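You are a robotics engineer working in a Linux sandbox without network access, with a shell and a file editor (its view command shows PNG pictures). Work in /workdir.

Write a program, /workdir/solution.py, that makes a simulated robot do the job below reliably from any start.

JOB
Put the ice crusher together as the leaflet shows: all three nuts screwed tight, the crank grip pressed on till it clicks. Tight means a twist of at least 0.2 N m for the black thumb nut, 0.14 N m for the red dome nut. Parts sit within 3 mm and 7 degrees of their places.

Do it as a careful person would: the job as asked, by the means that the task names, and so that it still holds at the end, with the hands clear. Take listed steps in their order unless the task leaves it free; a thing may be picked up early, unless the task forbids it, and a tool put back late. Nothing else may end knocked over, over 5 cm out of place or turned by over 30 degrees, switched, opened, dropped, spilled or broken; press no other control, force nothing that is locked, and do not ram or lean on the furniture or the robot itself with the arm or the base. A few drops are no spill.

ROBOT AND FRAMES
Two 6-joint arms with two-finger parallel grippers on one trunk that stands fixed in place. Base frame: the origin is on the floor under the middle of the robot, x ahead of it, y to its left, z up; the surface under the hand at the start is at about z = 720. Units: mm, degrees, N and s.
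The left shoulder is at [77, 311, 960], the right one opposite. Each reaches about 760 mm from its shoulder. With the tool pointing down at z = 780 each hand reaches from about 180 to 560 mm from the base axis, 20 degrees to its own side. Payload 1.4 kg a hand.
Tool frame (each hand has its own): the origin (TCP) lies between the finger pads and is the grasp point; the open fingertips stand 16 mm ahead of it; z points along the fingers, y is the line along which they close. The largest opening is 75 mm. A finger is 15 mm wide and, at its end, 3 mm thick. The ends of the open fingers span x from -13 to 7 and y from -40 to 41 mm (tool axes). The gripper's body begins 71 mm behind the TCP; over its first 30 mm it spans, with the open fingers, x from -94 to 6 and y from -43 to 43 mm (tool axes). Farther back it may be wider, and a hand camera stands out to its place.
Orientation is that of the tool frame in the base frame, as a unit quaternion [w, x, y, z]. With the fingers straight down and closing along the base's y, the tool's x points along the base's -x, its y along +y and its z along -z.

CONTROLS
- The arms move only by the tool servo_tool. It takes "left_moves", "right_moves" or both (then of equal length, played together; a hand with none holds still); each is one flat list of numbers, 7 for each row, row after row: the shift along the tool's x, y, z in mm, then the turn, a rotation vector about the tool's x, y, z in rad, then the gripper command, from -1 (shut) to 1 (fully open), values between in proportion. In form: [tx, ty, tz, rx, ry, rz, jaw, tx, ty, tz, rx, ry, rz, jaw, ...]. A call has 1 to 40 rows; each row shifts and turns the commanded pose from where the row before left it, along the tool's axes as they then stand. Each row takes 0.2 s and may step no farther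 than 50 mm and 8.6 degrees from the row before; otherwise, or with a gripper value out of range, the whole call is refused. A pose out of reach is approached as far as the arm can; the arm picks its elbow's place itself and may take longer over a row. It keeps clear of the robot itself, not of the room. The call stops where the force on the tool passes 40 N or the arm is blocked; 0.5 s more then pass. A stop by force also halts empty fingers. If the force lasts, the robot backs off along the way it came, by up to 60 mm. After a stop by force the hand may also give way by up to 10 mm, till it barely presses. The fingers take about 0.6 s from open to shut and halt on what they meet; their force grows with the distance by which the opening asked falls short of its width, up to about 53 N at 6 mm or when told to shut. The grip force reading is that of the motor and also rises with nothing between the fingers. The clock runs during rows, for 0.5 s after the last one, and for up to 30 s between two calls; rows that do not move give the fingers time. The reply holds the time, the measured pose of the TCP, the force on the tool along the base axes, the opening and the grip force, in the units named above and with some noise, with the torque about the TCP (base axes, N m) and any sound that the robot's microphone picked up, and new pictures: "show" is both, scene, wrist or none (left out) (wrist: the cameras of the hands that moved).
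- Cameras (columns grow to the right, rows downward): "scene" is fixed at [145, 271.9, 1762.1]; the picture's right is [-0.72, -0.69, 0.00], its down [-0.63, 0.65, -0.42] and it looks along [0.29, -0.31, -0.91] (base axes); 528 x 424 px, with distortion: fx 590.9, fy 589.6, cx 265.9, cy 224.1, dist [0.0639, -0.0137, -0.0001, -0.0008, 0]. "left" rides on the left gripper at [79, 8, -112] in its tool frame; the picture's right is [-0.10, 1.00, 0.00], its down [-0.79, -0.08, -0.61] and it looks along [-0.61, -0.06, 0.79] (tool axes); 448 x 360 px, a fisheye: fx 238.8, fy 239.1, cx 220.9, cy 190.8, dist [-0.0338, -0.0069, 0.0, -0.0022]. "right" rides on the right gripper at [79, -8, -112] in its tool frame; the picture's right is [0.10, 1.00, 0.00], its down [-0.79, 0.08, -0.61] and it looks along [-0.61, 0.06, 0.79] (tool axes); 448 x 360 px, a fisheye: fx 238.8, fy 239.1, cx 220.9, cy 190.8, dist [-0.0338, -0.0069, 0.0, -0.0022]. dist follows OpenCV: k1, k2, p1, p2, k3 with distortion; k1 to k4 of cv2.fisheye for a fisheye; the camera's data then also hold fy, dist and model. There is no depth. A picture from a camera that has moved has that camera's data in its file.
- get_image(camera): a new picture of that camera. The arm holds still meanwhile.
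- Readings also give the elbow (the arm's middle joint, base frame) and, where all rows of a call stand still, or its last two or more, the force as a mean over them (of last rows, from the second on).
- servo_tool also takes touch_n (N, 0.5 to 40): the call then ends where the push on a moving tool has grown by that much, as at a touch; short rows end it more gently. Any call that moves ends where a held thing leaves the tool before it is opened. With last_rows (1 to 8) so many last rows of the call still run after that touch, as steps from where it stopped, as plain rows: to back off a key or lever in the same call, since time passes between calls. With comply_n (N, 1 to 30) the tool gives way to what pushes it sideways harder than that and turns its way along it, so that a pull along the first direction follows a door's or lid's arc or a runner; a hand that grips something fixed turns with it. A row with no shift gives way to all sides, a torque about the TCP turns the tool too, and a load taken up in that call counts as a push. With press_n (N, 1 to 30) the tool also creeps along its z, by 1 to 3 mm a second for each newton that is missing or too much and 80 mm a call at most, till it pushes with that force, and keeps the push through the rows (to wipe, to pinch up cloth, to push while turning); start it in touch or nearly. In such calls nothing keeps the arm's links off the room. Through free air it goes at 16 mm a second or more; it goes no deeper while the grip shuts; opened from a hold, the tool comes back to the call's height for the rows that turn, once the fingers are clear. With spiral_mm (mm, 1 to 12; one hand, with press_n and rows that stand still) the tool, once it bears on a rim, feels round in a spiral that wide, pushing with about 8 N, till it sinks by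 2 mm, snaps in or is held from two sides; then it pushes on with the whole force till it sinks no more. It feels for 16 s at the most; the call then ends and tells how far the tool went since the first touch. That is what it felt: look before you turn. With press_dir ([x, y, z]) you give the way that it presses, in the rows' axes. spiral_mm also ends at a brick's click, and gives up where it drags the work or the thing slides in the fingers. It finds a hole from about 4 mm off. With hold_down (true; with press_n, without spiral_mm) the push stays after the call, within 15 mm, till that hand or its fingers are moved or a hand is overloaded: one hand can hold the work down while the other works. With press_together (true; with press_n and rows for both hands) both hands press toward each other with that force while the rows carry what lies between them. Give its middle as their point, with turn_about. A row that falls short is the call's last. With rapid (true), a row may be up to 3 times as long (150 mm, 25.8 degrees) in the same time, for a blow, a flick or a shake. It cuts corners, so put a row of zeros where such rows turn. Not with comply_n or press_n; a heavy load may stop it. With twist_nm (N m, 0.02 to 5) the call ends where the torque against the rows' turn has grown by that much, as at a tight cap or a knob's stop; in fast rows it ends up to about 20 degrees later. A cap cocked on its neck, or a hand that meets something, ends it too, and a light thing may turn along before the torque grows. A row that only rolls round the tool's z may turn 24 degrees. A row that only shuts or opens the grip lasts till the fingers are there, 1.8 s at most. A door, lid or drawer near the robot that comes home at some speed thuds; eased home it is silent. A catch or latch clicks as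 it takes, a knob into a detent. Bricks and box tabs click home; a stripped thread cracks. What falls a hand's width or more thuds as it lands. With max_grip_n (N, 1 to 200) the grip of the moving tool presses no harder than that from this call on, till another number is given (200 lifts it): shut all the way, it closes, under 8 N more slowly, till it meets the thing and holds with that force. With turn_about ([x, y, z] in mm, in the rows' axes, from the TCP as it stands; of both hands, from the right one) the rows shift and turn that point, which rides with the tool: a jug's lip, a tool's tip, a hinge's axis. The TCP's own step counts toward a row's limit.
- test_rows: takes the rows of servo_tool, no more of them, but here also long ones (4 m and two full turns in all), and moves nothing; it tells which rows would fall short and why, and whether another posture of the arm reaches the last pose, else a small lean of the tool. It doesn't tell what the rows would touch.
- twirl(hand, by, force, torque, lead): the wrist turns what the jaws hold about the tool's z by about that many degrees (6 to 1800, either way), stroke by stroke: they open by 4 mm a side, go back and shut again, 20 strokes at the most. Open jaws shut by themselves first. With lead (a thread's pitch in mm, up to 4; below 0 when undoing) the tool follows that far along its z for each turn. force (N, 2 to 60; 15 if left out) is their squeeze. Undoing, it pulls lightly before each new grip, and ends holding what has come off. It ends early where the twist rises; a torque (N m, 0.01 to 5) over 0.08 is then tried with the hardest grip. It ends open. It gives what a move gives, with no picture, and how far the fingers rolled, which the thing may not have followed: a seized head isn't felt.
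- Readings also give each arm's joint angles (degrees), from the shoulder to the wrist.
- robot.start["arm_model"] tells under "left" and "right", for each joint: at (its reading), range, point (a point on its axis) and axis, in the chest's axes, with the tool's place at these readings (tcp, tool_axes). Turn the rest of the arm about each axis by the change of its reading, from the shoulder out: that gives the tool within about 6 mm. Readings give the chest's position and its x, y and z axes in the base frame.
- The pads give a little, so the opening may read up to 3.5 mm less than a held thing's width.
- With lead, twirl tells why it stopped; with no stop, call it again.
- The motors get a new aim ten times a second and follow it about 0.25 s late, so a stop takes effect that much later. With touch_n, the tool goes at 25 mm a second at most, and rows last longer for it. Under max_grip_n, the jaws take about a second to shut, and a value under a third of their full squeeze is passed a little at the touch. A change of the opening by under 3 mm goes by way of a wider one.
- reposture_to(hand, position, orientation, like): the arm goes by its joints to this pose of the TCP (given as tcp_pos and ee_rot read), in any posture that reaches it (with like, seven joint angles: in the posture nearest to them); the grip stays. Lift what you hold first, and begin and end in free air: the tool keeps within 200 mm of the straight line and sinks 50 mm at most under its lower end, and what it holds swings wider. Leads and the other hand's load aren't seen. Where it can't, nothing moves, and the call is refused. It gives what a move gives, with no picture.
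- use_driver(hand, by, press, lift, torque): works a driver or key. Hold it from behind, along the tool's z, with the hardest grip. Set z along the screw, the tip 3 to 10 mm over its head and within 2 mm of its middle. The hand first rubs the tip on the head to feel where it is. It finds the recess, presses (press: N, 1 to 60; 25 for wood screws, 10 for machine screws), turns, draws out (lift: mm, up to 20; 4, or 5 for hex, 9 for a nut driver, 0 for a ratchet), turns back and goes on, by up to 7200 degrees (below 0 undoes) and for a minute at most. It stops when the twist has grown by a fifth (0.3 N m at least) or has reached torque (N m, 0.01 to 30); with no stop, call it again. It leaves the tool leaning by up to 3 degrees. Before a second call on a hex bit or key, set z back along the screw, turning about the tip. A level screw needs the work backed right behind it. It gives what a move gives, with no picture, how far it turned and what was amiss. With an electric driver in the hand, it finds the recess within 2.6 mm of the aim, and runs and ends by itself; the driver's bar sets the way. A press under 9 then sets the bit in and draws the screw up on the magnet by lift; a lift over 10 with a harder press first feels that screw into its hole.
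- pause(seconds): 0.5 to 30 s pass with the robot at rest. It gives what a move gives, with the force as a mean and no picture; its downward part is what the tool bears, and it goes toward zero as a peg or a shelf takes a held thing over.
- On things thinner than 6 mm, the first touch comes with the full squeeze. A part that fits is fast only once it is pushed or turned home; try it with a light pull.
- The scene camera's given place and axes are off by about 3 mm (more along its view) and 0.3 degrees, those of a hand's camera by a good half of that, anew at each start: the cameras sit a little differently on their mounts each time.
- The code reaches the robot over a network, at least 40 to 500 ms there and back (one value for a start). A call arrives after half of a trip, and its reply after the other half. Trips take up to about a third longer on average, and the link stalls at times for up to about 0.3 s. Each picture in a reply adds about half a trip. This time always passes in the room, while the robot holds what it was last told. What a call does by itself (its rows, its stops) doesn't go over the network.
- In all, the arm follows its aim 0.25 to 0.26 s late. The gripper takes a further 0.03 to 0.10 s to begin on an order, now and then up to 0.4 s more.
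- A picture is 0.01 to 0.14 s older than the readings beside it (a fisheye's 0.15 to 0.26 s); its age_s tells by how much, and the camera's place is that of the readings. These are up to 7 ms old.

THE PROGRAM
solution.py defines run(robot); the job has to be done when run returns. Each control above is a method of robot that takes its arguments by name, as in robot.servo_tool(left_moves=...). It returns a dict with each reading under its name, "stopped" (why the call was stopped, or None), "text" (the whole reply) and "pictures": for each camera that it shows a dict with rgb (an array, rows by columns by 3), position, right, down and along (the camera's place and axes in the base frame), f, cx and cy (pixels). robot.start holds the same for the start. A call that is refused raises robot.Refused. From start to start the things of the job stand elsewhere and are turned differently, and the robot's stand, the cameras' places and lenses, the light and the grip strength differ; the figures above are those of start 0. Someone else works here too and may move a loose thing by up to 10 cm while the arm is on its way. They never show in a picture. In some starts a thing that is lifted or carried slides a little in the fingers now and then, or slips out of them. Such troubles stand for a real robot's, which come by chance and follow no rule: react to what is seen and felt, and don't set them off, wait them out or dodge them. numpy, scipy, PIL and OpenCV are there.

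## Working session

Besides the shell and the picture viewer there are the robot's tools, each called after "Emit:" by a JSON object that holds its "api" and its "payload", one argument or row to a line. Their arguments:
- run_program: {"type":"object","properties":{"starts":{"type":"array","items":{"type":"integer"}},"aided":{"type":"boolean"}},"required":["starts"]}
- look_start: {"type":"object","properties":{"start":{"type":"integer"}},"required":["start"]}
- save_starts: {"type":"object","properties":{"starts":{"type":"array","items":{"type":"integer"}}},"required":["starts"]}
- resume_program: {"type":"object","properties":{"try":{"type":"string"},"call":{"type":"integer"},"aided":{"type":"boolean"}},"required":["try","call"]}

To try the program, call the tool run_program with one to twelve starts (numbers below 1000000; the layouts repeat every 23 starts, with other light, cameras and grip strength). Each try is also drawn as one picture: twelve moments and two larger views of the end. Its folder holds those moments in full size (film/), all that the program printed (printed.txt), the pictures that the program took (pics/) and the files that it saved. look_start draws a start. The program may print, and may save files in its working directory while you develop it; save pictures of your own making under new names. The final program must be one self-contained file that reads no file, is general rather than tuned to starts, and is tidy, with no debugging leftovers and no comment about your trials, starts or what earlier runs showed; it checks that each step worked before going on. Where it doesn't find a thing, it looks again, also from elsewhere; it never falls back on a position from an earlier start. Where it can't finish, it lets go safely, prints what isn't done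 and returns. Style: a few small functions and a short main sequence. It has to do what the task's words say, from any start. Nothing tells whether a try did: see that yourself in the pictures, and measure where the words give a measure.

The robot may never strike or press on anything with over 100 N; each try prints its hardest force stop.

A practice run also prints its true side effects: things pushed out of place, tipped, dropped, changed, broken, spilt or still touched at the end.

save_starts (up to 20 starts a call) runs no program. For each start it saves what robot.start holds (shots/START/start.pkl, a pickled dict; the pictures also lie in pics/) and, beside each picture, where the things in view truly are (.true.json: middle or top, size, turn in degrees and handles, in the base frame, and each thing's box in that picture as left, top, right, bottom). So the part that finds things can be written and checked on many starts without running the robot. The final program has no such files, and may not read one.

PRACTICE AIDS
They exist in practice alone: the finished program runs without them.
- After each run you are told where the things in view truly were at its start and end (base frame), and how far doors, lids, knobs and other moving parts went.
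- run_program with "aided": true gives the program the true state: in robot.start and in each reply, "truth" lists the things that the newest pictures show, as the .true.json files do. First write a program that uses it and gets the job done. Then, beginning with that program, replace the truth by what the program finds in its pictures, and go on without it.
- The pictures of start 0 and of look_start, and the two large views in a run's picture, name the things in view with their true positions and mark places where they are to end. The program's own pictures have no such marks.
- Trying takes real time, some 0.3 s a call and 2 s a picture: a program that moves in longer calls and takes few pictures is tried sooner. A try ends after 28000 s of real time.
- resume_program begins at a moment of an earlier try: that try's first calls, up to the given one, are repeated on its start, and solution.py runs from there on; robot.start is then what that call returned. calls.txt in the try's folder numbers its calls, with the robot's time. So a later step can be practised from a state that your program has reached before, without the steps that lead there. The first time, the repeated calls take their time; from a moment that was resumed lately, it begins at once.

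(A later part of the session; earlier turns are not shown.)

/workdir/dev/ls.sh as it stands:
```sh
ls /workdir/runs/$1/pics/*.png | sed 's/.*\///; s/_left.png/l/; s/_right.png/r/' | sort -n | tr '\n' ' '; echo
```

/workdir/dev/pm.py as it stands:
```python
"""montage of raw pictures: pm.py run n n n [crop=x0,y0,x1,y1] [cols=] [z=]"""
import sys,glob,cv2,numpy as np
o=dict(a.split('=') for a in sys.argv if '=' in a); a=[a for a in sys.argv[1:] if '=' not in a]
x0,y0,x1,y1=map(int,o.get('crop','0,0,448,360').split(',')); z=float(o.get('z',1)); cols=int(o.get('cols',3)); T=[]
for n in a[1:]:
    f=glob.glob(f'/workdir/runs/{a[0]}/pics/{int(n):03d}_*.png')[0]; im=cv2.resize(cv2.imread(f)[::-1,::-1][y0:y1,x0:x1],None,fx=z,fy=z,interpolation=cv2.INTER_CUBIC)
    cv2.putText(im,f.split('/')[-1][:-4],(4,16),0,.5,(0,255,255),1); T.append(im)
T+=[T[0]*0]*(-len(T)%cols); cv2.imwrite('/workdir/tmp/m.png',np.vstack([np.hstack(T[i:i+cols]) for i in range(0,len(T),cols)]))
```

```bash
cd /workdir; cat src/30_vision*; sh dev/ls.sh 040_start51; cat runs/040_start51/printed.txt; cat dev/sv.py dev/t_sv.py
```

```text
# ---------------------------------------------------------------- fitting models to pictures

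# Each material's log of red over green, of blue over green and of brightness; and their spreads.
TINTS = {'mat': (-.11, .05, 4.5, .035, .035, .25), 'wood': (.17, -.27, 4.9, .045, .05, .35),
         'red': (.9, -.03, 4.1, .25, .1, .5), 'blue': (-.5, .85, 4.2, .3, .25, .5),
         'brass': (.2, -.75, 4.2, .12, .22, .4), 'white': (0, -.02, 5.2, .04, .04, .2),
         'black': (0, 0, 3.7, .09, .11, .28), 'steel': (.04, -.02, 4.6, .11, .1, .35)}
TINTS['dull'] = TINTS['steel']


def materials(rgb):
    """For each material a map of the log of its likelihood."""
    r, g, b = np.log(rgb + 10).transpose(2, 0, 1)
    tint = np.dstack([r - g, b - g, np.maximum((r + g + b) / 3, 3.5)])
    like = {look: np.exp(-.5 * (((tint - t[:3]) / t[3:]) ** 2).sum(2)) for look, t in TINTS.items()}
    rival = {look: .1 + 2 * (like['mat'] + like['wood']) * (look not in ('mat', 'wood')) for look in TINTS}
    return {look: np.float32(np.log(like[look] / (like[look] + rival[look]) + .05)) for look in TINTS}


def camera_pose(picture):
    u, _, v = np.linalg.svd(np.c_[picture['right'], picture['down'], picture['along']])
    return pose(picture['position'], u @ v)


class View:
    """A hand camera's picture, the Body that took it and the bodies that may be seen in it."""

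    def __init__(self, picture, camera, bodies=()):
        self.camera, self.bodies = camera, list(bodies)
        self.focal, self.centre = np.array([picture['f'], picture['fy']]), np.array([picture['cx'], picture['cy']])
        self.dist, rgb = np.array(picture['dist'][:4]), np.asarray(picture['rgb'], np.float32)
        lit = ndimage.binary_fill_holes(cv2.blur(rgb.max(2), (3, 3)) > 9)
        self.usable = cv2.erode(np.uint8(lit), np.ones((7, 7)), borderValue=0) > 0
        self.rgb = rgb * np.float32(90 / np.median(rgb.mean(2)[self.usable]))
        self.soft = cv2.GaussianBlur(self.rgb, (0, 0), 1.2)

    def bend(self, a):
        """The fisheye lens: from the angle off its axis to the picture's radius."""
        return a * np.polyval([*self.dist[::-1], 1], np.minimum(a, 1.3) ** 2)

    def project(self, points):
        X = moved(inv(self.camera.T), points)
        r = np.hypot(X[..., 0], X[..., 1]) + 1e-9
        return X[..., :2] * (self.bend(np.arctan2(r, X[..., 2])) / r)[..., None] * self.focal + self.centre

    def rays(self, pixels):
        xy = (pixels - self.centre) / self.focal
        a = r = np.linalg.norm(xy, axis=-1, keepdims=True) + 1e-9
        for _ in range(6):
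            a = a * r / self.bend(a)
        return np.concatenate([xy / r * np.sin(a), np.cos(a)], -1) @ self.camera.T[:3, :3].T

    def holds(self, pixels):
        return lookup(np.float32(self.usable), pixels) > .5

    def covered(self, bodies, margin):
        """The pixels that these bodies cover, or come so near to."""
        pixels = np.indices(self.usable.shape)[::-1, 1::3, 1::3].transpose(1, 2, 0)
        hit = cast(bodies, self.camera.T[:3, 3], self.rays(pixels.reshape(-1, 2)))[1] >= 0
        hit = cv2.resize(np.uint8(hit).reshape(pixels.shape[:2]), self.usable.shape[::-1])
        return ndimage.maximum_filter(hit, 2 * margin + 1) > 0

    def freeze(self, arm, chest):
        """Makes the view independent of the hand's later moves, and blanks out the robot; its fingers tell what grey is."""
        grey = np.median(self.rgb[self.usable & self.covered(arm.fingers, 0)], axis=0)
        self.materials = materials(cv2.GaussianBlur(self.rgb, (0, 0), .7) * grey.mean() / grey)
        self.usable &= ~self.covered([*arm.fingers, arm.palm, chest], 6)
        self.camera = Body('camera', local=arm.camera.local, parent=copy.copy(arm.hand))
        return self

    def slopes(self, points):
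        """Pixels per mm of each point's shift along the base axes."""
        return (self.project(points[:, None] + .01 * np.eye(3)) - self.project(points)[:, None]).swapaxes(1, 2) / .01


def lookup(image, pixels):
    """The image's values at pixels of any shape."""
    flat = np.float32(pixels).reshape(-1, 2)
    if not len(flat):
        return np.zeros(pixels.shape[:-1] + image.shape[2:])
    padded = np.pad(flat, ((0, -len(flat) % 512), (0, 0))).reshape(-1, 512, 2)
    values = cv2.remap(image, padded, None, cv2.INTER_LINEAR).reshape(-1, *image.shape[2:])
    return values[:len(flat)].reshape(pixels.shape[:-1] + image.shape[2:])


class Outline:
    """The points of some bodies at which a view should show a step in colour."""

    def __init__(self, view, bodies, gap=3.5):
        self.view, self.bodies = view, bodies
        eye, points, tangents, owner = view.camera.T[:3, 3], [], [], []
        for i, body in enumerate(bodies):
            T = body.T
            spacing = gap * max(np.linalg.norm(moved(T, body.middle) - eye), 110) / view.focal[0]
            for solid in body.solids:
                p, t = solid.edges(moved(inv(T), eye), spacing)
                points.append(moved(T, p))
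                tangents.append(t @ T[:3, :3].T)
                owner.append(np.full(len(p), i))
        points, tangents, owner = np.vstack(points), np.vstack(tangents), np.concatenate(owner)
        pixels = view.project(points)
        inside = view.holds(pixels)
        points, tangents, owner, pixels = points[inside], tangents[inside], owner[inside], pixels[inside]
        normals = unit(view.project(points + .1 * tangents) - pixels)[:, ::-1] * [1, -1]
        scene = list(bodies) + [b for b in view.bodies if b not in bodies]
        depth, index, colour = cast(scene, eye, view.rays(np.vstack([pixels + .5 * normals, pixels - .5 * normals])))
        n, reach = len(points), np.linalg.norm(points - eye, axis=1)
        gone = depth.reshape(2, n) - reach
        touches = (index.reshape(2, n) == owner) & (gone < 8)
        hidden = (gone < -np.where(index.reshape(2, n) == owner, 7, 1.5)).any(0)
        keep = touches.any(0) & ~hidden & (np.linalg.norm(colour[:n] - colour[n:], axis=1) > 18)
        self.points, self.pixels, self.normals, self.owner = points[keep], pixels[keep], normals[keep], owner[keep]
        self.colours = colour.reshape(2, n, 3)[:, keep]
        self.local = self.points.copy()
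        for i, body in enumerate(bodies):
            self.local[self.owner == i] = moved(inv(body.T), self.points[self.owner == i])

    def search(self, reach):
        """Finds the steps in colour of the expected kind within reach pixels across each point."""
        s = np.arange(-reach - 1.5, reach + 1.6, .5)
        line = self.pixels[:, None] + s[:, None] * self.normals[:, None]
        aside = self.normals[:, None, ::-1] * [1, -1]
        rgb = sum(lookup(self.view.rgb, line + k * aside) for k in (-1, 0, 1)) / 3
        rise, step = (rgb[:, 4:] - rgb[:, :-4]), (self.colours[0] - self.colours[1])[:, None]
        along = (rise * unit(step)).sum(2)
        astray = np.sqrt(np.maximum((rise ** 2).sum(2) - along ** 2, 0))
        before, peak, after = along[:, :-2], along[:, 1:-1], along[:, 2:]
        worth = np.clip((peak - .6 * astray[:, 1:-1] - 3) / (.3 * np.linalg.norm(step, axis=2) + 8), 0, 1)
        worth *= (peak > before) & (peak >= after) & self.view.holds(line[:, 3:-3])
        offset = s[3:-3] + .25 * (before - after) / np.minimum(before - 2 * peak + after, -1e-6) * (worth > 0)
        best = np.argsort(-worth * np.exp(-.5 * (offset / reach) ** 2), axis=1)[:, :4]
        self.worth, self.offset = np.take_along_axis(worth, best, 1), np.take_along_axis(offset, best, 1)
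        return self

    def misfit(self, sigma):
        """For each point: how far the edge lies across it (pixels), and how sure that is."""
        for i, body in enumerate(self.bodies):
            self.points[self.owner == i] = moved(body.T, self.local[self.owner == i])
        gap = self.offset - ((self.view.project(self.points) - self.pixels) * self.normals).sum(1, keepdims=True)
        weight = self.worth * np.exp(-.5 * (gap / sigma) ** 2)
        total = weight.sum(1)
        return (weight * gap).sum(1) / (total + 1e-9), total / (total + .25) * self.worth.max(1, initial=0)

    def flow(self, free):
        """Pixels that each point moves for each mm and degree of each free body's pose."""
        slope = self.view.slopes(self.points)
        J, seer = np.zeros((len(slope), 2, 6 * len(free))), self.view.camera.chain()
        for k, body in enumerate(free):
            sign = np.array([body in b.chain() for b in self.bodies])[self.owner] - 1. * (body in seer)
            if sign.any():
                T = body.T
                lever = np.cross(self.points[:, None] - T[:3, 3], slope) * DEG
                J[..., 6 * k:6 * k + 6] = sign[:, None, None] * np.dstack([slope @ T[:3, :3], lever @ T[:3, :3]])
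        return J

    def likeness(self, pixels, pick=slice(None)):
        """How well the picture shows the picked points' steps in colour at other pixels (0 to 1), coarsely."""
        rise = lookup(self.view.soft, pixels + 2 * self.normals[pick]) - lookup(self.view.soft, pixels - 2 * self.normals[pick])
        step = np.float32(self.colours[0, pick] - self.colours[1, pick])
        along = np.einsum('...ij,ij->...i', rise, unit(step))
        astray = np.sqrt(np.maximum(np.einsum('...j,...j->...', rise, rise) - along ** 2, 0))
        return np.clip((along - .6 * astray) / (.5 * np.linalg.norm(step, axis=1) + 10), 0, 1)


def sweep(views, body, targets=None):
    """Tries poses all over a body's prior and leaves it at the best: the start for a fit from far off."""
    outlines = [Outline(v, [b for b in v.bodies if b.solids and (targets is None or b in targets)], 5) for v in views]
    spread = np.linalg.cholesky(np.linalg.inv(body.info))
    picks = [slice(0, None, len(o.points) // 300 + 1) for o in outlines]
    flows = [o.flow([body])[pick] @ spread for o, pick in zip(outlines, picks)]
    stack = np.vstack(flows).reshape(-1, 6)
    if len(stack) < 20:
        return
    _, sizes, ways = np.linalg.svd(stack / np.sqrt(len(stack) / 2), full_matrices=False)
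    steps = [np.linspace(-2.7, 2.7, 2 * int(min(size * 1.1, 10)) + 1) * (size * 1.1 >= 1) for size in sizes[:4]]
    tries = np.array(list(itertools.product(*steps)))
    tries = tries[np.linalg.norm(tries, axis=1) < 3.2] @ ways[:4]
    score = sum(o.likeness(o.pixels[pick] + np.einsum('nij,kj->kni', flow, tries), pick).sum(1)
                for o, pick, flow in zip(outlines, picks, flows))
    body.local = body.local @ from_twist(spread @ tries[np.argmax(score * (1 - .015 * (tries ** 2).sum(1)))])


def fit(views, free, targets=None, reaches=(6, 3)):
    """Moves the free bodies till the targets' outlines lie on the pictures' edges; gives the information gained."""
    for reach in reaches:
        seen = [(v, [b for b in v.bodies if b.solids and (targets is None or b in targets)]) for v in views]
        outlines = [Outline(view, bodies).search(reach) for view, bodies in seen if bodies]
        slopes = [np.einsum('ni,nij->nj', o.normals, o.flow(free)) for o in outlines]
        for sigma in np.geomspace(reach / 2, max(reach / 5, .7), 6):
            H, g = np.zeros((6 * len(free),) * 2), np.zeros(6 * len(free))
            for outline, J in zip(outlines, slopes):
                gap, weight = outline.misfit(sigma)
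                weight = weight / (1 + .3 * sigma ** 2)
                H, g = H + J.T * weight @ J, g + J.T @ (weight * gap)
            gained = H.copy()
            for k, body in enumerate(free):
                own = slice(6 * k, 6 * k + 6)
                H[own, own] += body.info
                g[own] -= body.info @ to_twist(inv(body.belief) @ body.local)
            for body, step in zip(free, np.linalg.solve(H, g).reshape(-1, 6)):
                body.local = body.local @ from_twist(step)
    return gained


def evidence(views, *bodies):
    """For each point of the bodies' expected edges: how surely a view shows it."""
    return np.concatenate([Outline(view, bodies).search(2).misfit(.8)[1] for view in views] + [[]])


def support(views, *bodies):
    """The share of the bodies' expected edges that the views show; a few points count for little."""
    sure = evidence(views, *bodies)
    return sure.sum() / (.8 * len(sure) + 5)



000_scene.png 000l 000r 006l 010l 016r 020r 024r 027r 031r 037l 041l 044l 051r 058l 062l 066l 068l 073l 076l 082l 090l 094l 096l 100l 104l 108l 118l 122l 124l 128l 132l 136l 145l 152r 155r 161r 165r 170r 183r 187r 190r 195r 201r 204r 207r 223r 226r 228r 232r 236r 241r 256r 262l 264l 268l 271l 275l 290l 294l 316l 339l 359l 384l 404l 425l 442l 448r 453r 457r 460r 466r 473r 477r 480r 485r 488r 491r 494r 519r 540r 560r 583r 604r 624r 646r 665r 685r 698r 702r 725r 746r 766r 785r 812r 834r 853r 873r 892r 912r 915r 937r 959r 978r 998r 1017r 1037r 1058r 1077r 1097r 1110r 1113r 1135r 1156r 1175r 1196r 1219r 1241r 1262r 1281r 1301r 1314r 1317r 1339r 1358r 1383r 1402r 1422r 1442r 1464r 1483r 1503r 1525r 1528r 1549r 1568r 1588r 1608r 1627r 1647r 1667r 1688r 1707r 1727r 1731r 1755r 1774r 1793r 1813r 1832r 1851r 1870r 1889r 1912r 1931r 1934r 1955r 1975r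 1995r 2015r 2034r 2056r 2075r 2099r 2120r 
Setback: the nut does not sit right.
Setback: the nut does not get tight.
Setback: the nut does not get tight.
Setback: the nut does not get tight.
Setback: the nut does not get tight.
Setback: the nut does not get tight.
Setback: the nut does not get tight.
Setback: the nut does not get tight.
Setback: the nut does not get tight.
Stopped: the nut could not be fitted. Not done: nut, lid, crank, dome, grip.
"""saves the survey's views for offline work"""
from tr import *
real_init=S.View.__init__
def init(v,picture,*a): real_init(v,picture,*a); v.picture=picture
S.View.__init__=init
real_mat=S.materials
real_freeze=S.View.freeze
def freeze(v,arm,chest):
    v.grey=np.median(v.rgb[v.usable & v.covered(arm.fingers,0)],axis=0); return real_freeze(v,arm,chest)
S.View.freeze=freeze
def light(v): return dict(picture=v.picture,cam=v.camera.T,usable=np.packbits(v.usable),grey=v.grey)
def heavy(d):
    v=S.View(d['picture'],Body('camera',local=d['cam'])); v.grey=d['grey']
    v.materials=S.materials(cv2.GaussianBlur(v.rgb,(0,0),.7)*v.grey.mean()/v.grey); v.usable=np.unpackbits(d['usable']).reshape(v.usable.shape)>0; return v
def collect(robot):
    robot=begin(robot); b=S.Bench(robot); views=S.overview(b); S.find_board(b,views)
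    for p in b.parts: p.put(b.board.T)
    S.detect(b,views,b.part('stand')); views+=S.look_over(b,S.all_over(b)); b.results=None
    truth=[]
    for e in robot.log:
        for t in e['rep'].get('truth') or []:
            if not any(o['name']==t['name'] and np.allclose(o['centre'],t['centre'],atol=3) for o in truth): truth.append(t)
    checkpoint(b,'sv',views=[light(v) for v in views],truth=truth)
def setup(run):
    b=restore(None,run,'sv'); return b,[heavy(d) for d in b.more['views']],b.more['truth']
def quiet():
    real=S.detect.__wrapped__
    def detect(b,*a,**k): b.results=[]; return real(b,*a,**k)
    S.detect=detect
"""offline first stage of the survey: margins for each part"""
import sys; sys.path.insert(0,'/workdir/dev')
from sv import *
quiet()
def world(b,truth):
    tb=next(t for t in truth if t['name']=='crusher parts board'); TB=true_pose(tb); TB[2,3]=720
    if TB[:2,0]@b.board.T[:2,0]<0: TB=TB@spin(2,180)
    return b.board.T@inv(TB), to_twist(inv(TB)@b.board.T)
def one(run):
    b,V,truth=setup(run); W,off=world(b,truth); t0=time.time()
    b.leaflet=Body('leaflet',SHAPES['leaflet'],shift(y=330),b.board,gap=8); b.furniture=[b.chest,b.leaflet]
    for k,v in enumerate(V):
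        arm=b.arms[k>1]; H=v.camera.T@inv(arm.camera.local)
        v.camera=Body('camera',local=arm.camera.local,parent=Body('hand',local=H,info=S.Kinematics(arm.sign).expect(arm.model.joints_for(H))[1] if k<4 else firmness(3,3,3,.6,.6,.6)))
    true=[Body(NAMES[t['name']],SHAPES[NAMES[t['name']]],W@true_pose(t)) for t in truth if NAMES.get(t['name'],'board')!='board']
    out=[]; inner=S.detect
    def detect(b,V,p,*a,**k):
        ok=inner(b,V,p,*a,**k); mine=[moved(t.T,t.middle) for t in true if t.name==p.name]
        d=lambda T:min([np.linalg.norm((moved(T,p.middle)-m)[:2]) for m in mine]+[999])
        R=[f for f in b.results if getattr(f,'name',p.name)==p.name]
        g=max([f for f in R if d(f.T)<12],key=lambda f:f.support+f.score/2,default=None); w=max([f for f in R if d(f.T)>25],key=lambda f:f.support+f.score/2,default=None)
        m=lambda f:f.support+f.score/2 if f else 0
        out.append((p.name,ok and d(p.T)<12,ok,m(g),m(w))); return ok
    S.detect=detect
    if hasattr(S,'identify'): S.identify(b,V)
    else:
        for p in sorted(b.parts,key=lambda p:S.EASIEST_FIRST.index(p.name)): detect(b,V,p)
    S.detect=inner
    for v in V: v.bodies=[b.board]+true
    sup=[support([v],*true) for v in V]
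    tl=next((t for t in truth if t['name']=='leaflet'),None); lf=f1(to_twist(inv(W@shift(*tl['centre'][:2],720)@spin(2,tl['yaw']))@b.leaflet.T)[[0,1,5]])+' %.2f'%support(V,b.leaflet) if tl else '?'
    print(run[9:],'leaf',lf,'L%d'%(int(run[9:])%23),'%.0fs'%(time.time()-t0),'off',f1(off[[0,1,5]]),'views',' '.join('%d:%.2f'%x for x in enumerate(sup) if x[1]<.33),'|',' '.join('%s%s %.2f/%.2f'%(n,'' if r else ' WRONG' if ok else ' LOST',g,w) for n,r,ok,g,w in out if not r or g-w<.15 or g<.45),flush=True)
if __name__=='__main__':
    import multiprocessing,glob
    runs=sys.argv[1:] or sorted(p.split('/')[-2] for p in glob.glob('/workdir/runs/*/ck_sv.pkl'))
    cv2.setNumThreads(0)
    with multiprocessing.Pool(2) as P: P.map(one,runs,1)
```

```bash
cd /workdir; python3 dev/pm.py 040_start51 51 58 62 453 457 460 466 473 477 480 485 488 cols=4 crop=74,40,374,320 z=1.5
```

```text
(no output)
```

View /workdir/tmp/m.png

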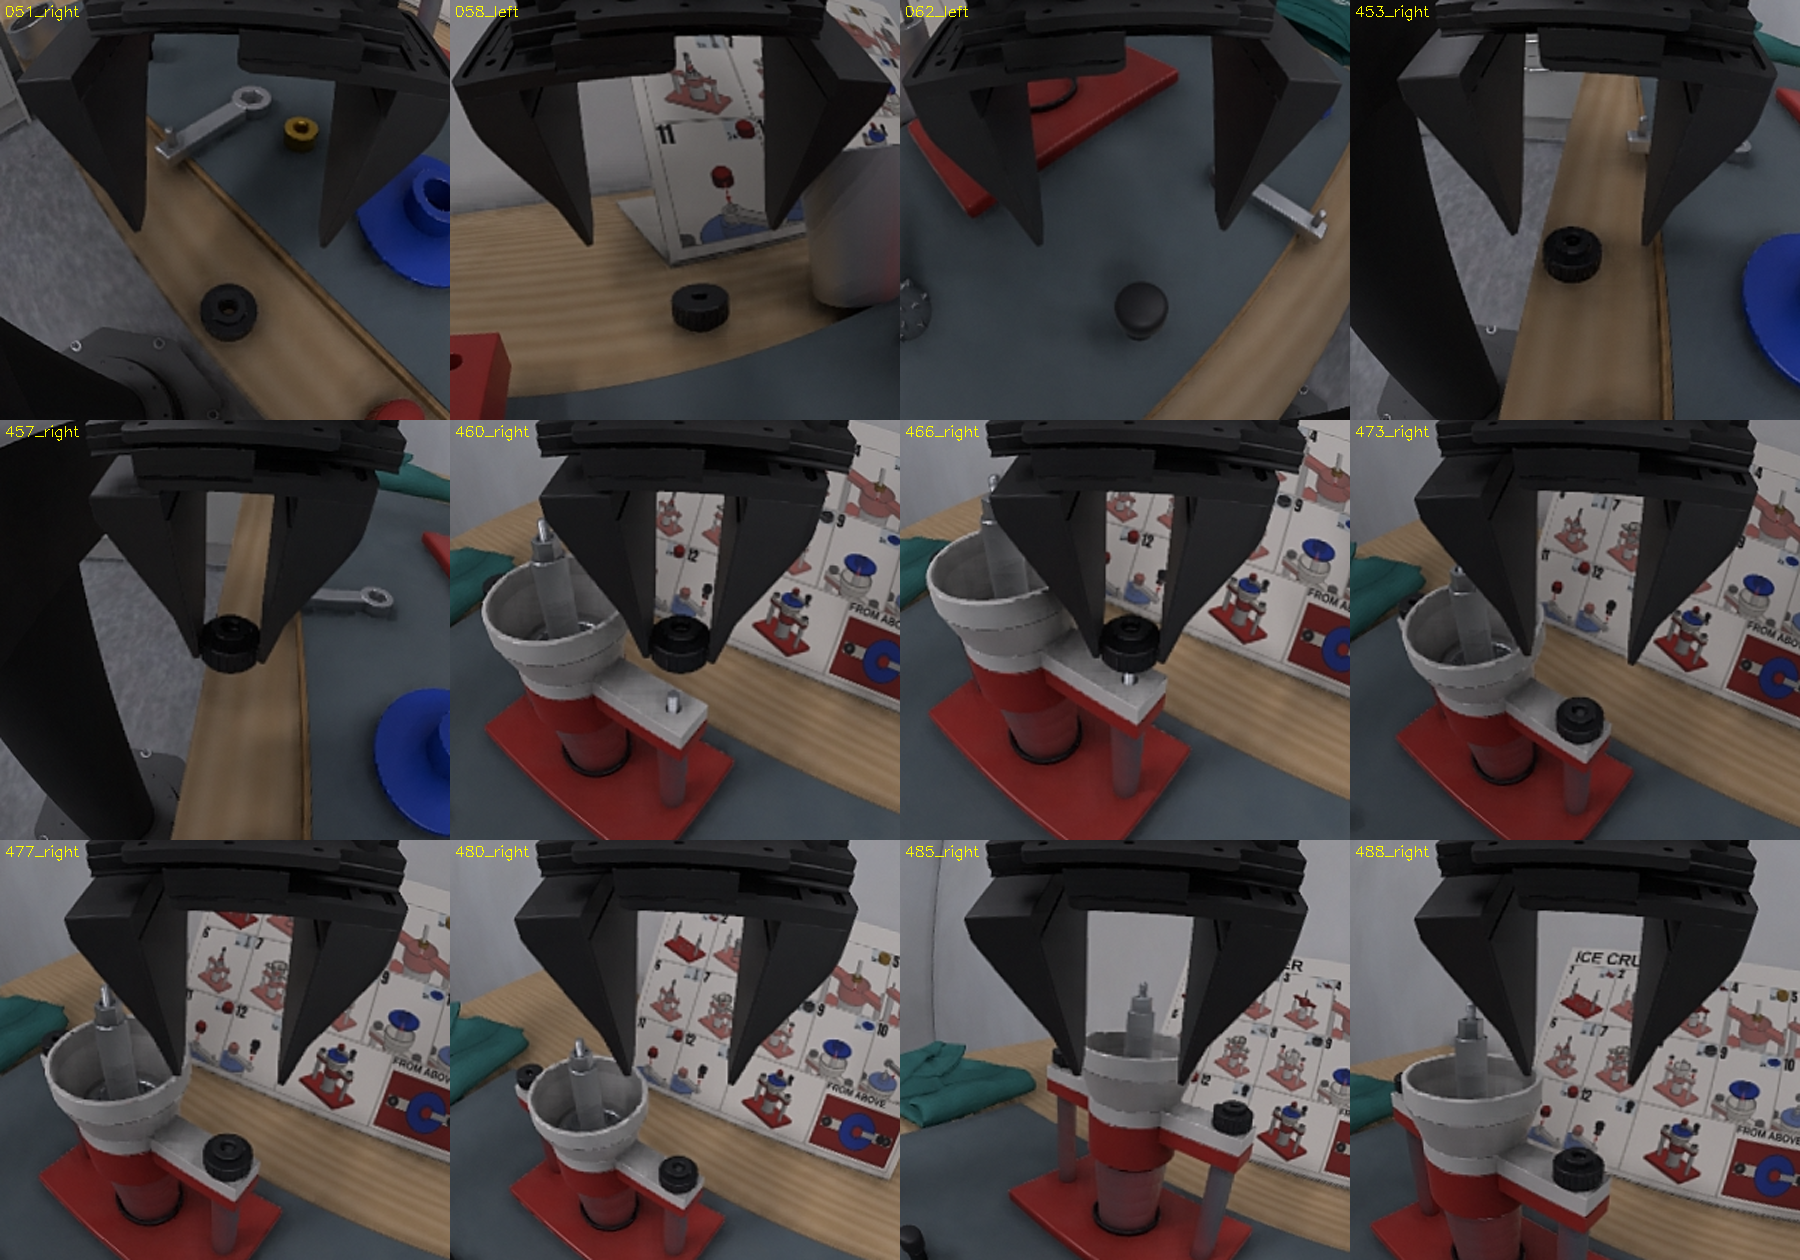

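```bash
cd /workdir; cp -r src tmp/src_040; cat dev/ed.py; cat dev/plan.py | head -80; cat dev/t_drop.py | head -50; cat src/10_solids.py | sed -n 95,156p
```

```text
def sub(f,a,b):
    f='/workdir/'+f if '/' in f else [p for p in __import__('glob').glob('/workdir/src/*.py') if f in p][0]
    s=open(f).read(); assert s.count(a)==1,(f,s.count(a),a); open(f,'w').write(s.replace(a,b))
def cut(f,a,b,new):
    f=[p for p in __import__('glob').glob('/workdir/src/*.py') if f in p][0]; s=open(f).read(); assert s.count(a)==1,(a,s.count(a)); i=s.index(a); j=s.index(b,i); open(f,'w').write(s[:i]+new+s[j:])
"""offline run of the planner over layouts"""
import sys; sys.path.insert(0,'/workdir/dev')
from top import *
def f1(v): return '['+' '.join('%.0f'%x for x in np.ravel(v))+']'
def fake_take(b,arm,p,G):
    print(' %s:%s%.0f J3 %.0f'%(p.name,arm.side[0],180-tilt_of(G),arm.model.joints_for(p.T@G)[2]),end=''); p.put(inv(G),arm.hand,FLAT); arm.load=p
def fake_down(b,arm,T):
    p=arm.load; arm.hand.put(T); b.lay(p,settled(p,p.T)); arm.load=None; print(' DOWN',f1(p.T[:3,3]),'tilt %.0f'%tilt_of(p.T),end='')
def fake_drag(b,st,berth):
    a,G,T=choose_pull(b,st,berth); print(' DRAG',f1(st.T[:2,3]),'>',f1(T[:2,3]),'%.0f'%heading(T[:2,0]),a.side[0],round(180-tilt_of(G)),'z%.0f'%G[2,3],a.model.joints_for(st.T@G).round(),end=''); st.put(T,None,FLAT)
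def fake_rake(b,p):
    plan=choose_rake(b,p)
    if not plan: raise Setback('no hand can take '+p.name)
    a,T,s=plan; print(' RAKE',p.name,a.side[0],a.model.joints_for(shift(*summit(p))@T).round(),end=''); b.lay(p,shift(*s*.8)@p.T)
S.take,S.set_down,S.drag,S.rake=fake_take,fake_down,fake_drag,fake_rake
S.search=lambda b,p: None
def go(n,spin_=0):
    b=bench_of(n); t0=time.process_time(); print('==',n,end='')
    for p in b.parts:
        if p.name not in WINGED: p.put(pose(p.T[:3,3],b.board.T[:3,:3]),None,FLAT)
    for t in truth_of(n):
        if t['tilt']>45:
            p=min(b.parts,key=lambda p:np.linalg.norm(p.T[:2,3]-t['centre'][:2])); b.lay(p,shift(*t['centre'])@spin(2,spin_ or {4:177,14:-66}.get(n,0))@spin(1,t['tilt'])@shift(z=-7.5))
    for name,x in STEPS:
        seat=Body('seat',local=shift(x,0,KINDS[name].seat),parent=b.part(KINDS[name].base))
        p=min((p for p in b.parts if p.name==name and p.parent is None),key=lambda p:np.linalg.norm(p.T-seat.T))
        try:
            if name=='cup': S.prepare(b)
            turns=(0,180) if name in('housing','hopper','crank') else TURNS
            arm,goal=S.fetch(b,p,[pose(seat.T[:3,3],b.part('stand').T[:3,:3])@spin(2,a) for a in turns])
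            print('/%.0f'%arm.model.joints_for(raised(goal,KINDS[name].entry)@inv(p.local))[2],end=''); arm.load=None
            seat.local=seat.local@spin(2,heading((inv(seat.T)@goal)[:2,0]))
        except Setback as e: print(' !!',e,end='')
        p.put(seat.local,seat.parent,SEATED)
        if name in TIGHT:
            s=choose_strokes(b,p,shift(*seat.T[:3,3])); print(' (%s%.0f %.0f)'%(s[0].side[0],180-tilt_of(s[1]),s[2]-s[3]) if s else ' !!NOSTROKE',end='')
    print(' cpu %.0f'%(time.process_time()-t0))
if __name__=='__main__':
    for n in sys.argv[1:]: go(int(n))
from tr import *
def height(name): return 0 if name=='stand' else KINDS[name].seat+height(KINDS[name].base)
def tell_truth(b,name,tag):
    for e in b.robot.log[::-1]:
        ts=[t for t in e['rep'].get('truth') or [] if NAMES.get(t['name'])==name]
        if ts: print('TRUTH',tag,name,'c%d'%e['n'],[([int(x) for x in t['centre']],t['tilt']) for t in ts]); return
def drop(b,name,rnd):
    p=b.part(name); st=b.part('stand'); print('== 0',name,now(b),'cpu %.0f'%time.process_time())
    seat=Body('seat',local=shift({'nut':STUD,'grip':PIN}.get(name,0),0,height(name)),parent=st)
    goals=[seat.T@spin(2,a) for a in ((0,180) if name in WINGED else TURNS)]; b.mishaps=[]; dropped=False
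    for attempt in range(6):
        try:
            if attempt or p not in b.known: S.recover(b,p,seat,attempt%4==3)
            arm,goal=S.fetch(b,p,goals)
            if not dropped:
                dropped=True
                path=b.route(arm,arm.model.joints_for(raised(goal,KINDS[name].clear+22)@inv(p.local)),0); k=max(2,int(len(path)*rnd.uniform(.25,.6)))
                rows=arm.rows([arm.neutral(q) for q in path[:k+3]])[:40]; rows[-4:,6]=min((arm.width+10)/37.5-1,1); arm.jaw=rows[-1,6]
                arm.read(b.robot.servo_tool(**{arm.side+'_moves':rows.ravel().tolist()})); arm.command=arm.q; print('DROP from',f1(p.T[:3,3])); arm.anchor(); arm.open_to(0); tell_truth(b,name,'fell')
                raise Setback('dropped on purpose')
            tell_truth(b,name,'held'); S.put_aside(b,arm); print('RECOVERED',name); return
        except Setback as e: print('Setback:',e)
    tell_truth(b,name,'end'); print('FAILED',name); S.stand_clear(b)
OTHERS=['housing','hopper','lid','rotor','cup','ring','bush','grip','dome']
def drops(robot,cap=1300):
    n=int(os.getcwd().split('start')[-1]); robot=begin(robot); robot.cap=cap; rnd=np.random.default_rng(n); i=[1,2,3,6,7,8,9,10,12,13,17,18].index(n)
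    try:
        b=S.Bench(robot); S.survey(b)
        for name in [OTHERS[i%9],'crank',OTHERS[(i+3+i//9)%9],OTHERS[(i+6+2*(i//9))%9]]: drop(b,name,rnd); robot.save()
    except Capped: print('Stopped: CAP')
    except Exception:
        import traceback; traceback.print_exc(file=sys.stdout)
    finally: robot.save()
def thinned(points, gap):
    return points[np.unique((points / gap).round(), axis=0, return_index=True)[1]]


def spaced(length, gap):
    n = int(np.clip(length / gap, 1, 60))
    return (np.arange(n)[:, None] + .5) / n


def box(look, x, y, z):
    return Hull(look, list(itertools.product(x, y, z)))


def prism(look, sides, across, z, at=(0, 0), phase=0):
    """A regular prism, so much across its flats, with a corner at the angle phase."""
    a, r = (np.arange(sides) * 360 / sides + phase) * DEG, across / 2 / np.cos(np.pi / sides)
    return Hull(look, [(at[0] + r * np.cos(t), at[1] + r * np.sin(t), h) for t in a for h in z])


def tube(look, inner, outer, low, high, at=(0, 0)):
    bore = [(inner, low)] if inner else []
    return Lathe(look, [(inner, low), (outer, low), (outer, high), (inner, high)] + bore, at)


class Body:
    """A frame, maybe with a shape, that hangs from a parent; belief and info are the prior on its local pose."""

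    def __init__(self, name, solids=(), local=np.eye(4), parent=None, info=None, gap=4):
        self.name, self.solids = name, list(solids)
        self.skin = np.vstack([s.skin(gap) for s in solids] or [np.zeros((1, 3))])
        self.middle = (self.skin.min(0) + self.skin.max(0)) / 2
        self.radius = np.linalg.norm(self.skin - self.middle, axis=1).max() + 4
        self.put(local, parent, info)

    def put(self, local, parent=None, info=None):
        self.local, self.belief, self.parent, self.info = local, local, parent, info

    @property
    def T(self):
        return self.local if self.parent is None else self.parent.T @ self.local

    def chain(self):
        return [self] + (self.parent.chain() if self.parent else [])


def cast(bodies, eye, rays):
    """What the rays meet: distance, index of the body (-1 for none) and the colour to expect."""
    depth, index = np.full(len(rays), np.inf), np.full(len(rays), -1)
    colour = np.tile(np.array(LOOKS['wood'][0], float), (len(rays), 1))
    for i, body in enumerate(bodies):
        T = body.T
        centre = moved(T, body.middle) - eye
        near = np.flatnonzero(centre @ centre - np.maximum(rays @ centre, 0) ** 2 < body.radius ** 2)
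        for solid in body.solids if len(near) else ():
            t, normal = solid.hit(moved(inv(T), eye), rays[near] @ T[:3, :3])
            first = t < depth[near]
            top, side = np.array(LOOKS[solid.look], float)
            depth[near[first]], index[near[first]] = t[first], i
            colour[near[first]] = side + np.clip(normal[first] @ T[2, :3], 0, 1)[:, None] * (top - side)
    return depth, index, colour
```

```bash
cd /workdir; sh dev/ls.sh 040_start60 | cut -c1-700; cat runs/040_start60/printed.txt;  sh dev/ls.sh 040_start64 | cut -c1-900; for s in 54 58 59 61 62 63 66 67; do echo $s; cat runs/040_start$s/printed.txt; done
```

```text
000_scene.png 000l 000r 006l 010l 016r 020r 024r 028r 031r 038l 041l 045l 052r 059l 065r 072l 075l 079l 083l 089l 103l 107l 109l 113l 117l 120l 130l 134l 141l 147r 150r 153r 157r 159r 169l 174r 177r 181r 184r 186r 196l 201r 205r 208r 211r 213r 223l 228r 232r 235r 238r 241r 251l 256r 260r 263r 266r 268r 272r 276r 279r 288r 292r 294r 298r 301r 305r 314r 319l 323l 328l 331l 336l 351l 356r 358r 363r 366r 376r 389r 392r 397r 401r 405r 410r 413r 416r 421l 427r 430r 433r 438r 441r 446r 450r 453r 458l 463r 469l 471l 475l 478l 481l 496l 499l 523l 545l 567l 588l 609l 632l 651l 656r 658r 662r 665r 669r 682r 685r 708r 727r 753r 776r 793r 799l 802l 806l 809l 814l 819l 829l 834r 839l 843l 847l 851l 854l 8
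Setback: the bush is not where it should be.
Setback: the bush is not where it should be.
Setback: the bush is not where it should be.
Setback: the bush is not where it should be.
Setback: the bush is not where it should be.
The ice crusher is put together.
000_scene.png 000l 000r 006l 010l 016r 020r 024r 028r 031r 038l 041l 045l 052r 059l 063l 067l 072l 080l 084l 087l 099l 103l 105l 109l 113l 117l 130l 136r 141r 145r 149r 152r 164r 168r 170r 175r 179r 187r 196r 199r 203r 205r 209r 212r 216r 231r 234r 236r 242r 245r 250r 270r 275l 277l 284l 287l 293l 308l 311l 314l 322r 327l 330l 336r 341l 344l 350r 353r 356r 359r 364l 367l 373r 378l 381l 387r 390r 393r 398l 401l 404l 412r 417l 420l 423l 425l 438r 441r 446l 449l 455r 458r 461r 464r 467r 472l 475l 479l 482l 485l 490r 493r 496r 499r 505l 508l 515r 518r 521r 524r 527r 531r 534r 537r 542l 545l 550r 553r 556r 560r 563r 566r 569r 572r 577l 584r 587r 590r 594r 597r 600r 603r 606r 611l 614l 619r 622r 626r 629r 632r 635r 638r 641r 646l 653r 656r 660r 663r 666r 669r 672r 675r 680l 683l 688r 691r 694r 698r 701r 704r 707r 712l 715l 722r 725r 728r 731r 735r 738r 741r 744r 749l 752l 757r 760r 763r 766r 7
54
Setback: the lid is not where it should be.
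Setback: the crank does not go on.
The ice crusher is put together.
58
Setback: the hopper is not where it should be.
The ice crusher is put together.
59
Setback: the fingers missed the bush.
Setback: the nut is not where it should be.
The ice crusher is put together.
61
Setback: the rotor is not where it should be.
The ice crusher is put together.
62
Setback: the crank does not go on.
The ice crusher is put together.
63
The ice crusher is put together.
66
Setback: the hopper has missed the studs.
Setback: the hopper has missed the studs.
Setback: the fingers missed the lid.
The ice crusher is put together.
67
Setback: the fingers missed the ring.
Setback: the rotor is not where it should be.
The ice crusher is put together.
```

```bash
cd /workdir; python3 dev/pm.py 040_start60 147 150 153 157 159 169 174 177 181 184 186 196 256 260 263 266 268 272 276 279 288 292 294 298 cols=6 z=.7
```

```text
(no output)
```

View /workdir/tmp/m.png

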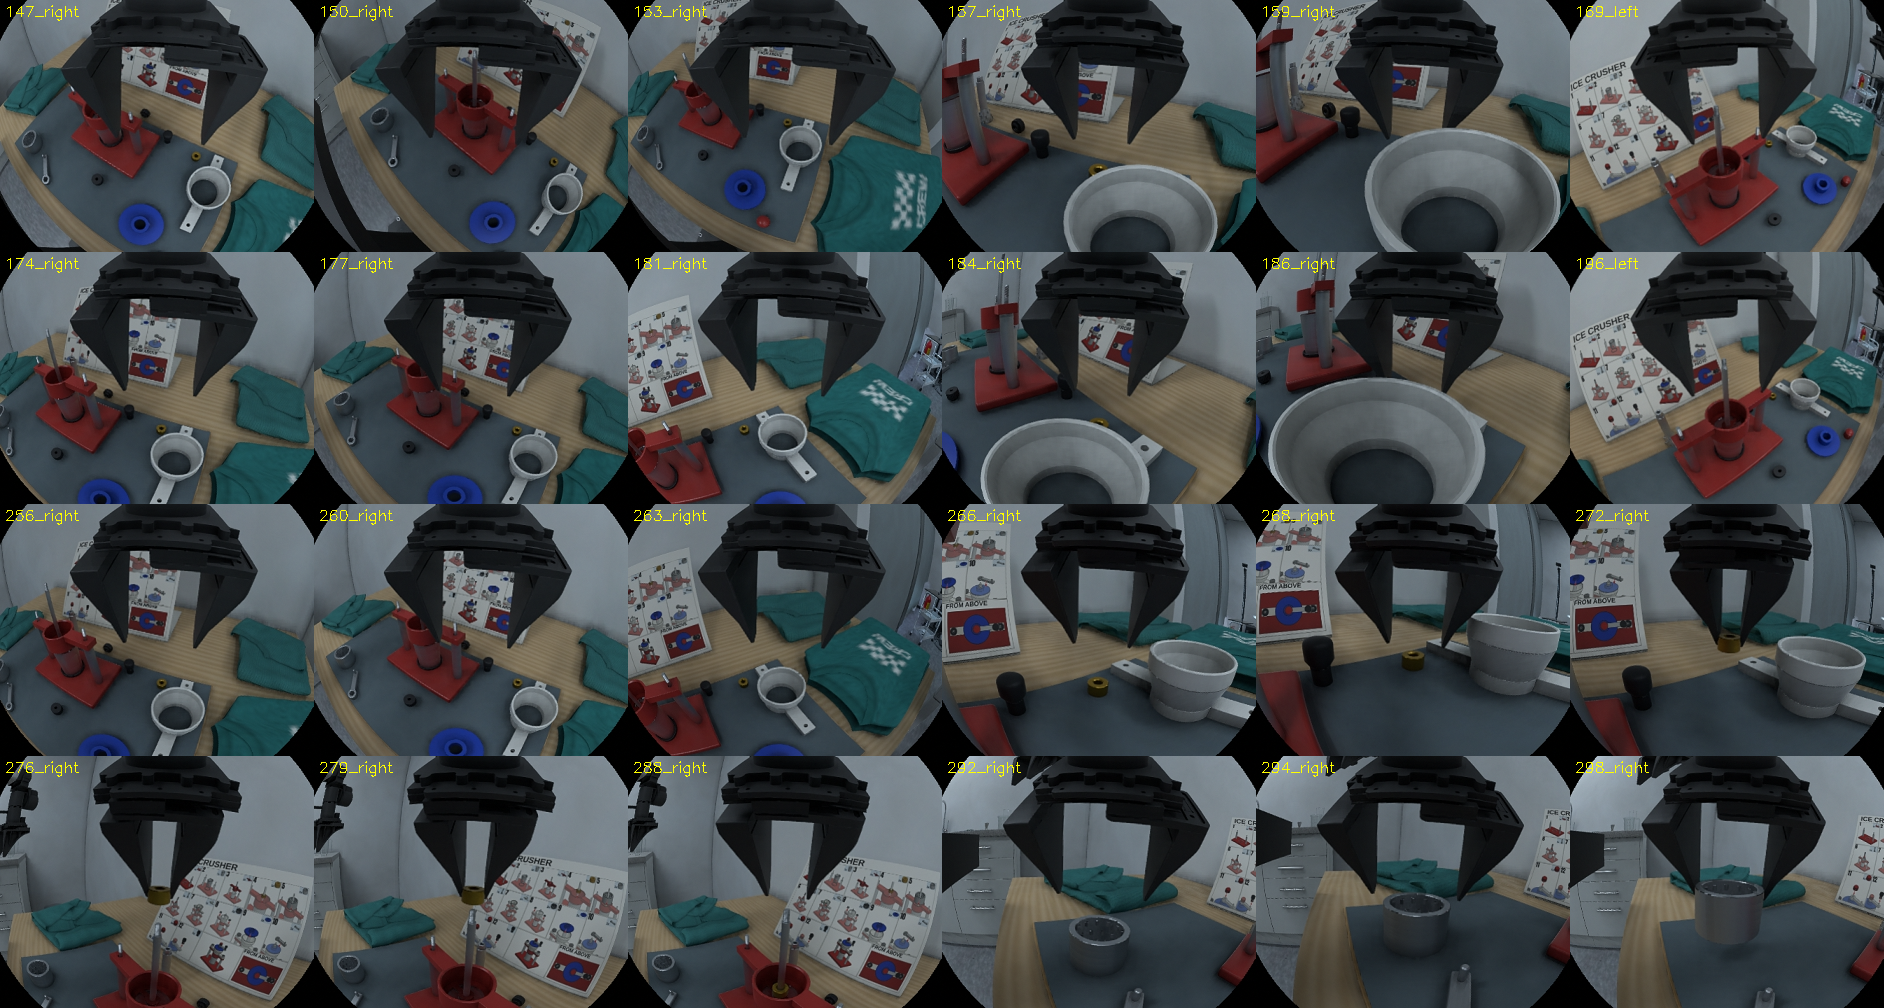

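```bash
cd /workdir; for s in 66 54 62; do sh dev/ls.sh 040_start$s; done; grep -n -i -E "stop|force" runs/040_start66/calls.txt | head; head -5 runs/040_start66/calls.txt
```

```text
000_scene.png 000l 000r 006l 010l 016r 020r 024r 028r 031r 035r 039r 042r 046r 050r 057l 064r 067r 074r 078r 084r 095r 099r 102r 108r 111r 118r 133r 137r 139r 146r 150r 155r 163r 166r 168r 173r 176r 181r 190r 194r 197r 202r 208r 211r 215r 223r 226r 228r 233r 236r 240r 264r 286r 310r 331r 357r 379r 407r 412r 417l 423r 426r 429r 432r 434r 438r 441r 445r 458r 484r 489r 495l 500r 503r 506r 509r 511r 515r 518r 523r 540r 543r 549r 553r 556r 561r 571r 574r 595r 616r 637r 656r 676r 697r 716r 738r 768r 771r 773r 780r 783r 788r 810r 819r 822r 842r 861r 881r 900r 932r 935r 940r 951l 956r 960r 965l 970r 972r 979r 982r 991r 999r 1014r 1018r 1021r 1024r 1026r 1031r 1034r 1038r 1045r 1059r 1062r 1064r 1068r 1071r 1074r 1084r 1087r 1107r 1128r 1147r 1167r 1190r 1208r 1211r 1214r 1217r 1221r 1224r 1230r 1243r 1246r 
000_scene.png 000l 000r 006l 010l 016r 020r 024r 030l 033l 037l 040l 044l 051r 055r 059r 063r 066r 074r 078r 084r 095r 101l 103l 111l 114l 121l 137l 144r 146r 151r 155r 159r 175r 178r 184l 187l 191l 194l 202l 214l 220r 222r 226r 229r 233r 246r 250r 252r 256r 259r 265r 280r 293r 296r 298r 302r 305r 311r 314r 316r 320r 323r 329r 344r 348r 369r 392r 416r 451r 454r 456r 461r 464r 467r 480r 483r 504r 524r 544r 579r 582r 584r 593l 598r 601r 606l 610l 612l 619l 622l 629l 635l 648l 654r 657r 662l 664l 668l 671l 675l 688l 703l 712l 726l 738l 752l 769l 784l 789l 793l 798r 801r 804r 807r 810r 813r 816r 820r 823r 828r 840r 854r 857r 859r 863r 866r 869r 880r 883r 902r 924r 943r 963r 980r 983r 986r 988r 995r 998r 1001r 1012r 1015r 1018r 1020r 1030r 1033r 
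000_scene.png 000l 000r 006l 010l 016r 020r 024r 028r 031r 038l 041l 045l 049l 056r 060r 066l 069l 073l 077l 083l 094l 098l 101l 105l 109l 113l 125l 129l 132l 138l 142l 146l 154l 160r 162r 167r 170r 180r 188r 193l 195l 202l 205l 212l 220l 226r 230r 235r 239r 245r 259r 265l 267l 272l 275l 281l 309l 323l 327l 350l 372l 397l 417l 438l 469l 474r 477r 482r 485r 488r 497r 500r 521r 544r 565r 588r 608r 637r 643l 646l 651l 654l 658l 670l 683l 686l 692r 695r 700r 707r 710r 715r 730r 743r 755r 763r 770r 784r 794r 815r 837r 856r 878r 899r 921r 941r 948r 953l 958r 961r 966l 969l 974r 977r 980r 984r 987r 992r 1002r 1020r 1023r 1025r 1029r 1032r 1036r 1046r 1051l 1075l 1094l 1119l 1138l 1161l 1184l 1213l 1216l 1219l 1221l 1225l 1228l 1231l 1244l 1247l 1252r 1255r 1262r 1267l 
1 2.7 s servo_tool
2 3.6 s reposture_to
3 5.2 s servo_tool
4 6.1 s reposture_to
5 6.3 s get_image
```

```bash
cd /workdir; python3 dev/pm.py 040_start66 233 236 240 264 286 310 331 357 379 407 412 438 441 445 458 484 515 518 523 540 cols=5 z=.85
```

```text
(no output)
```

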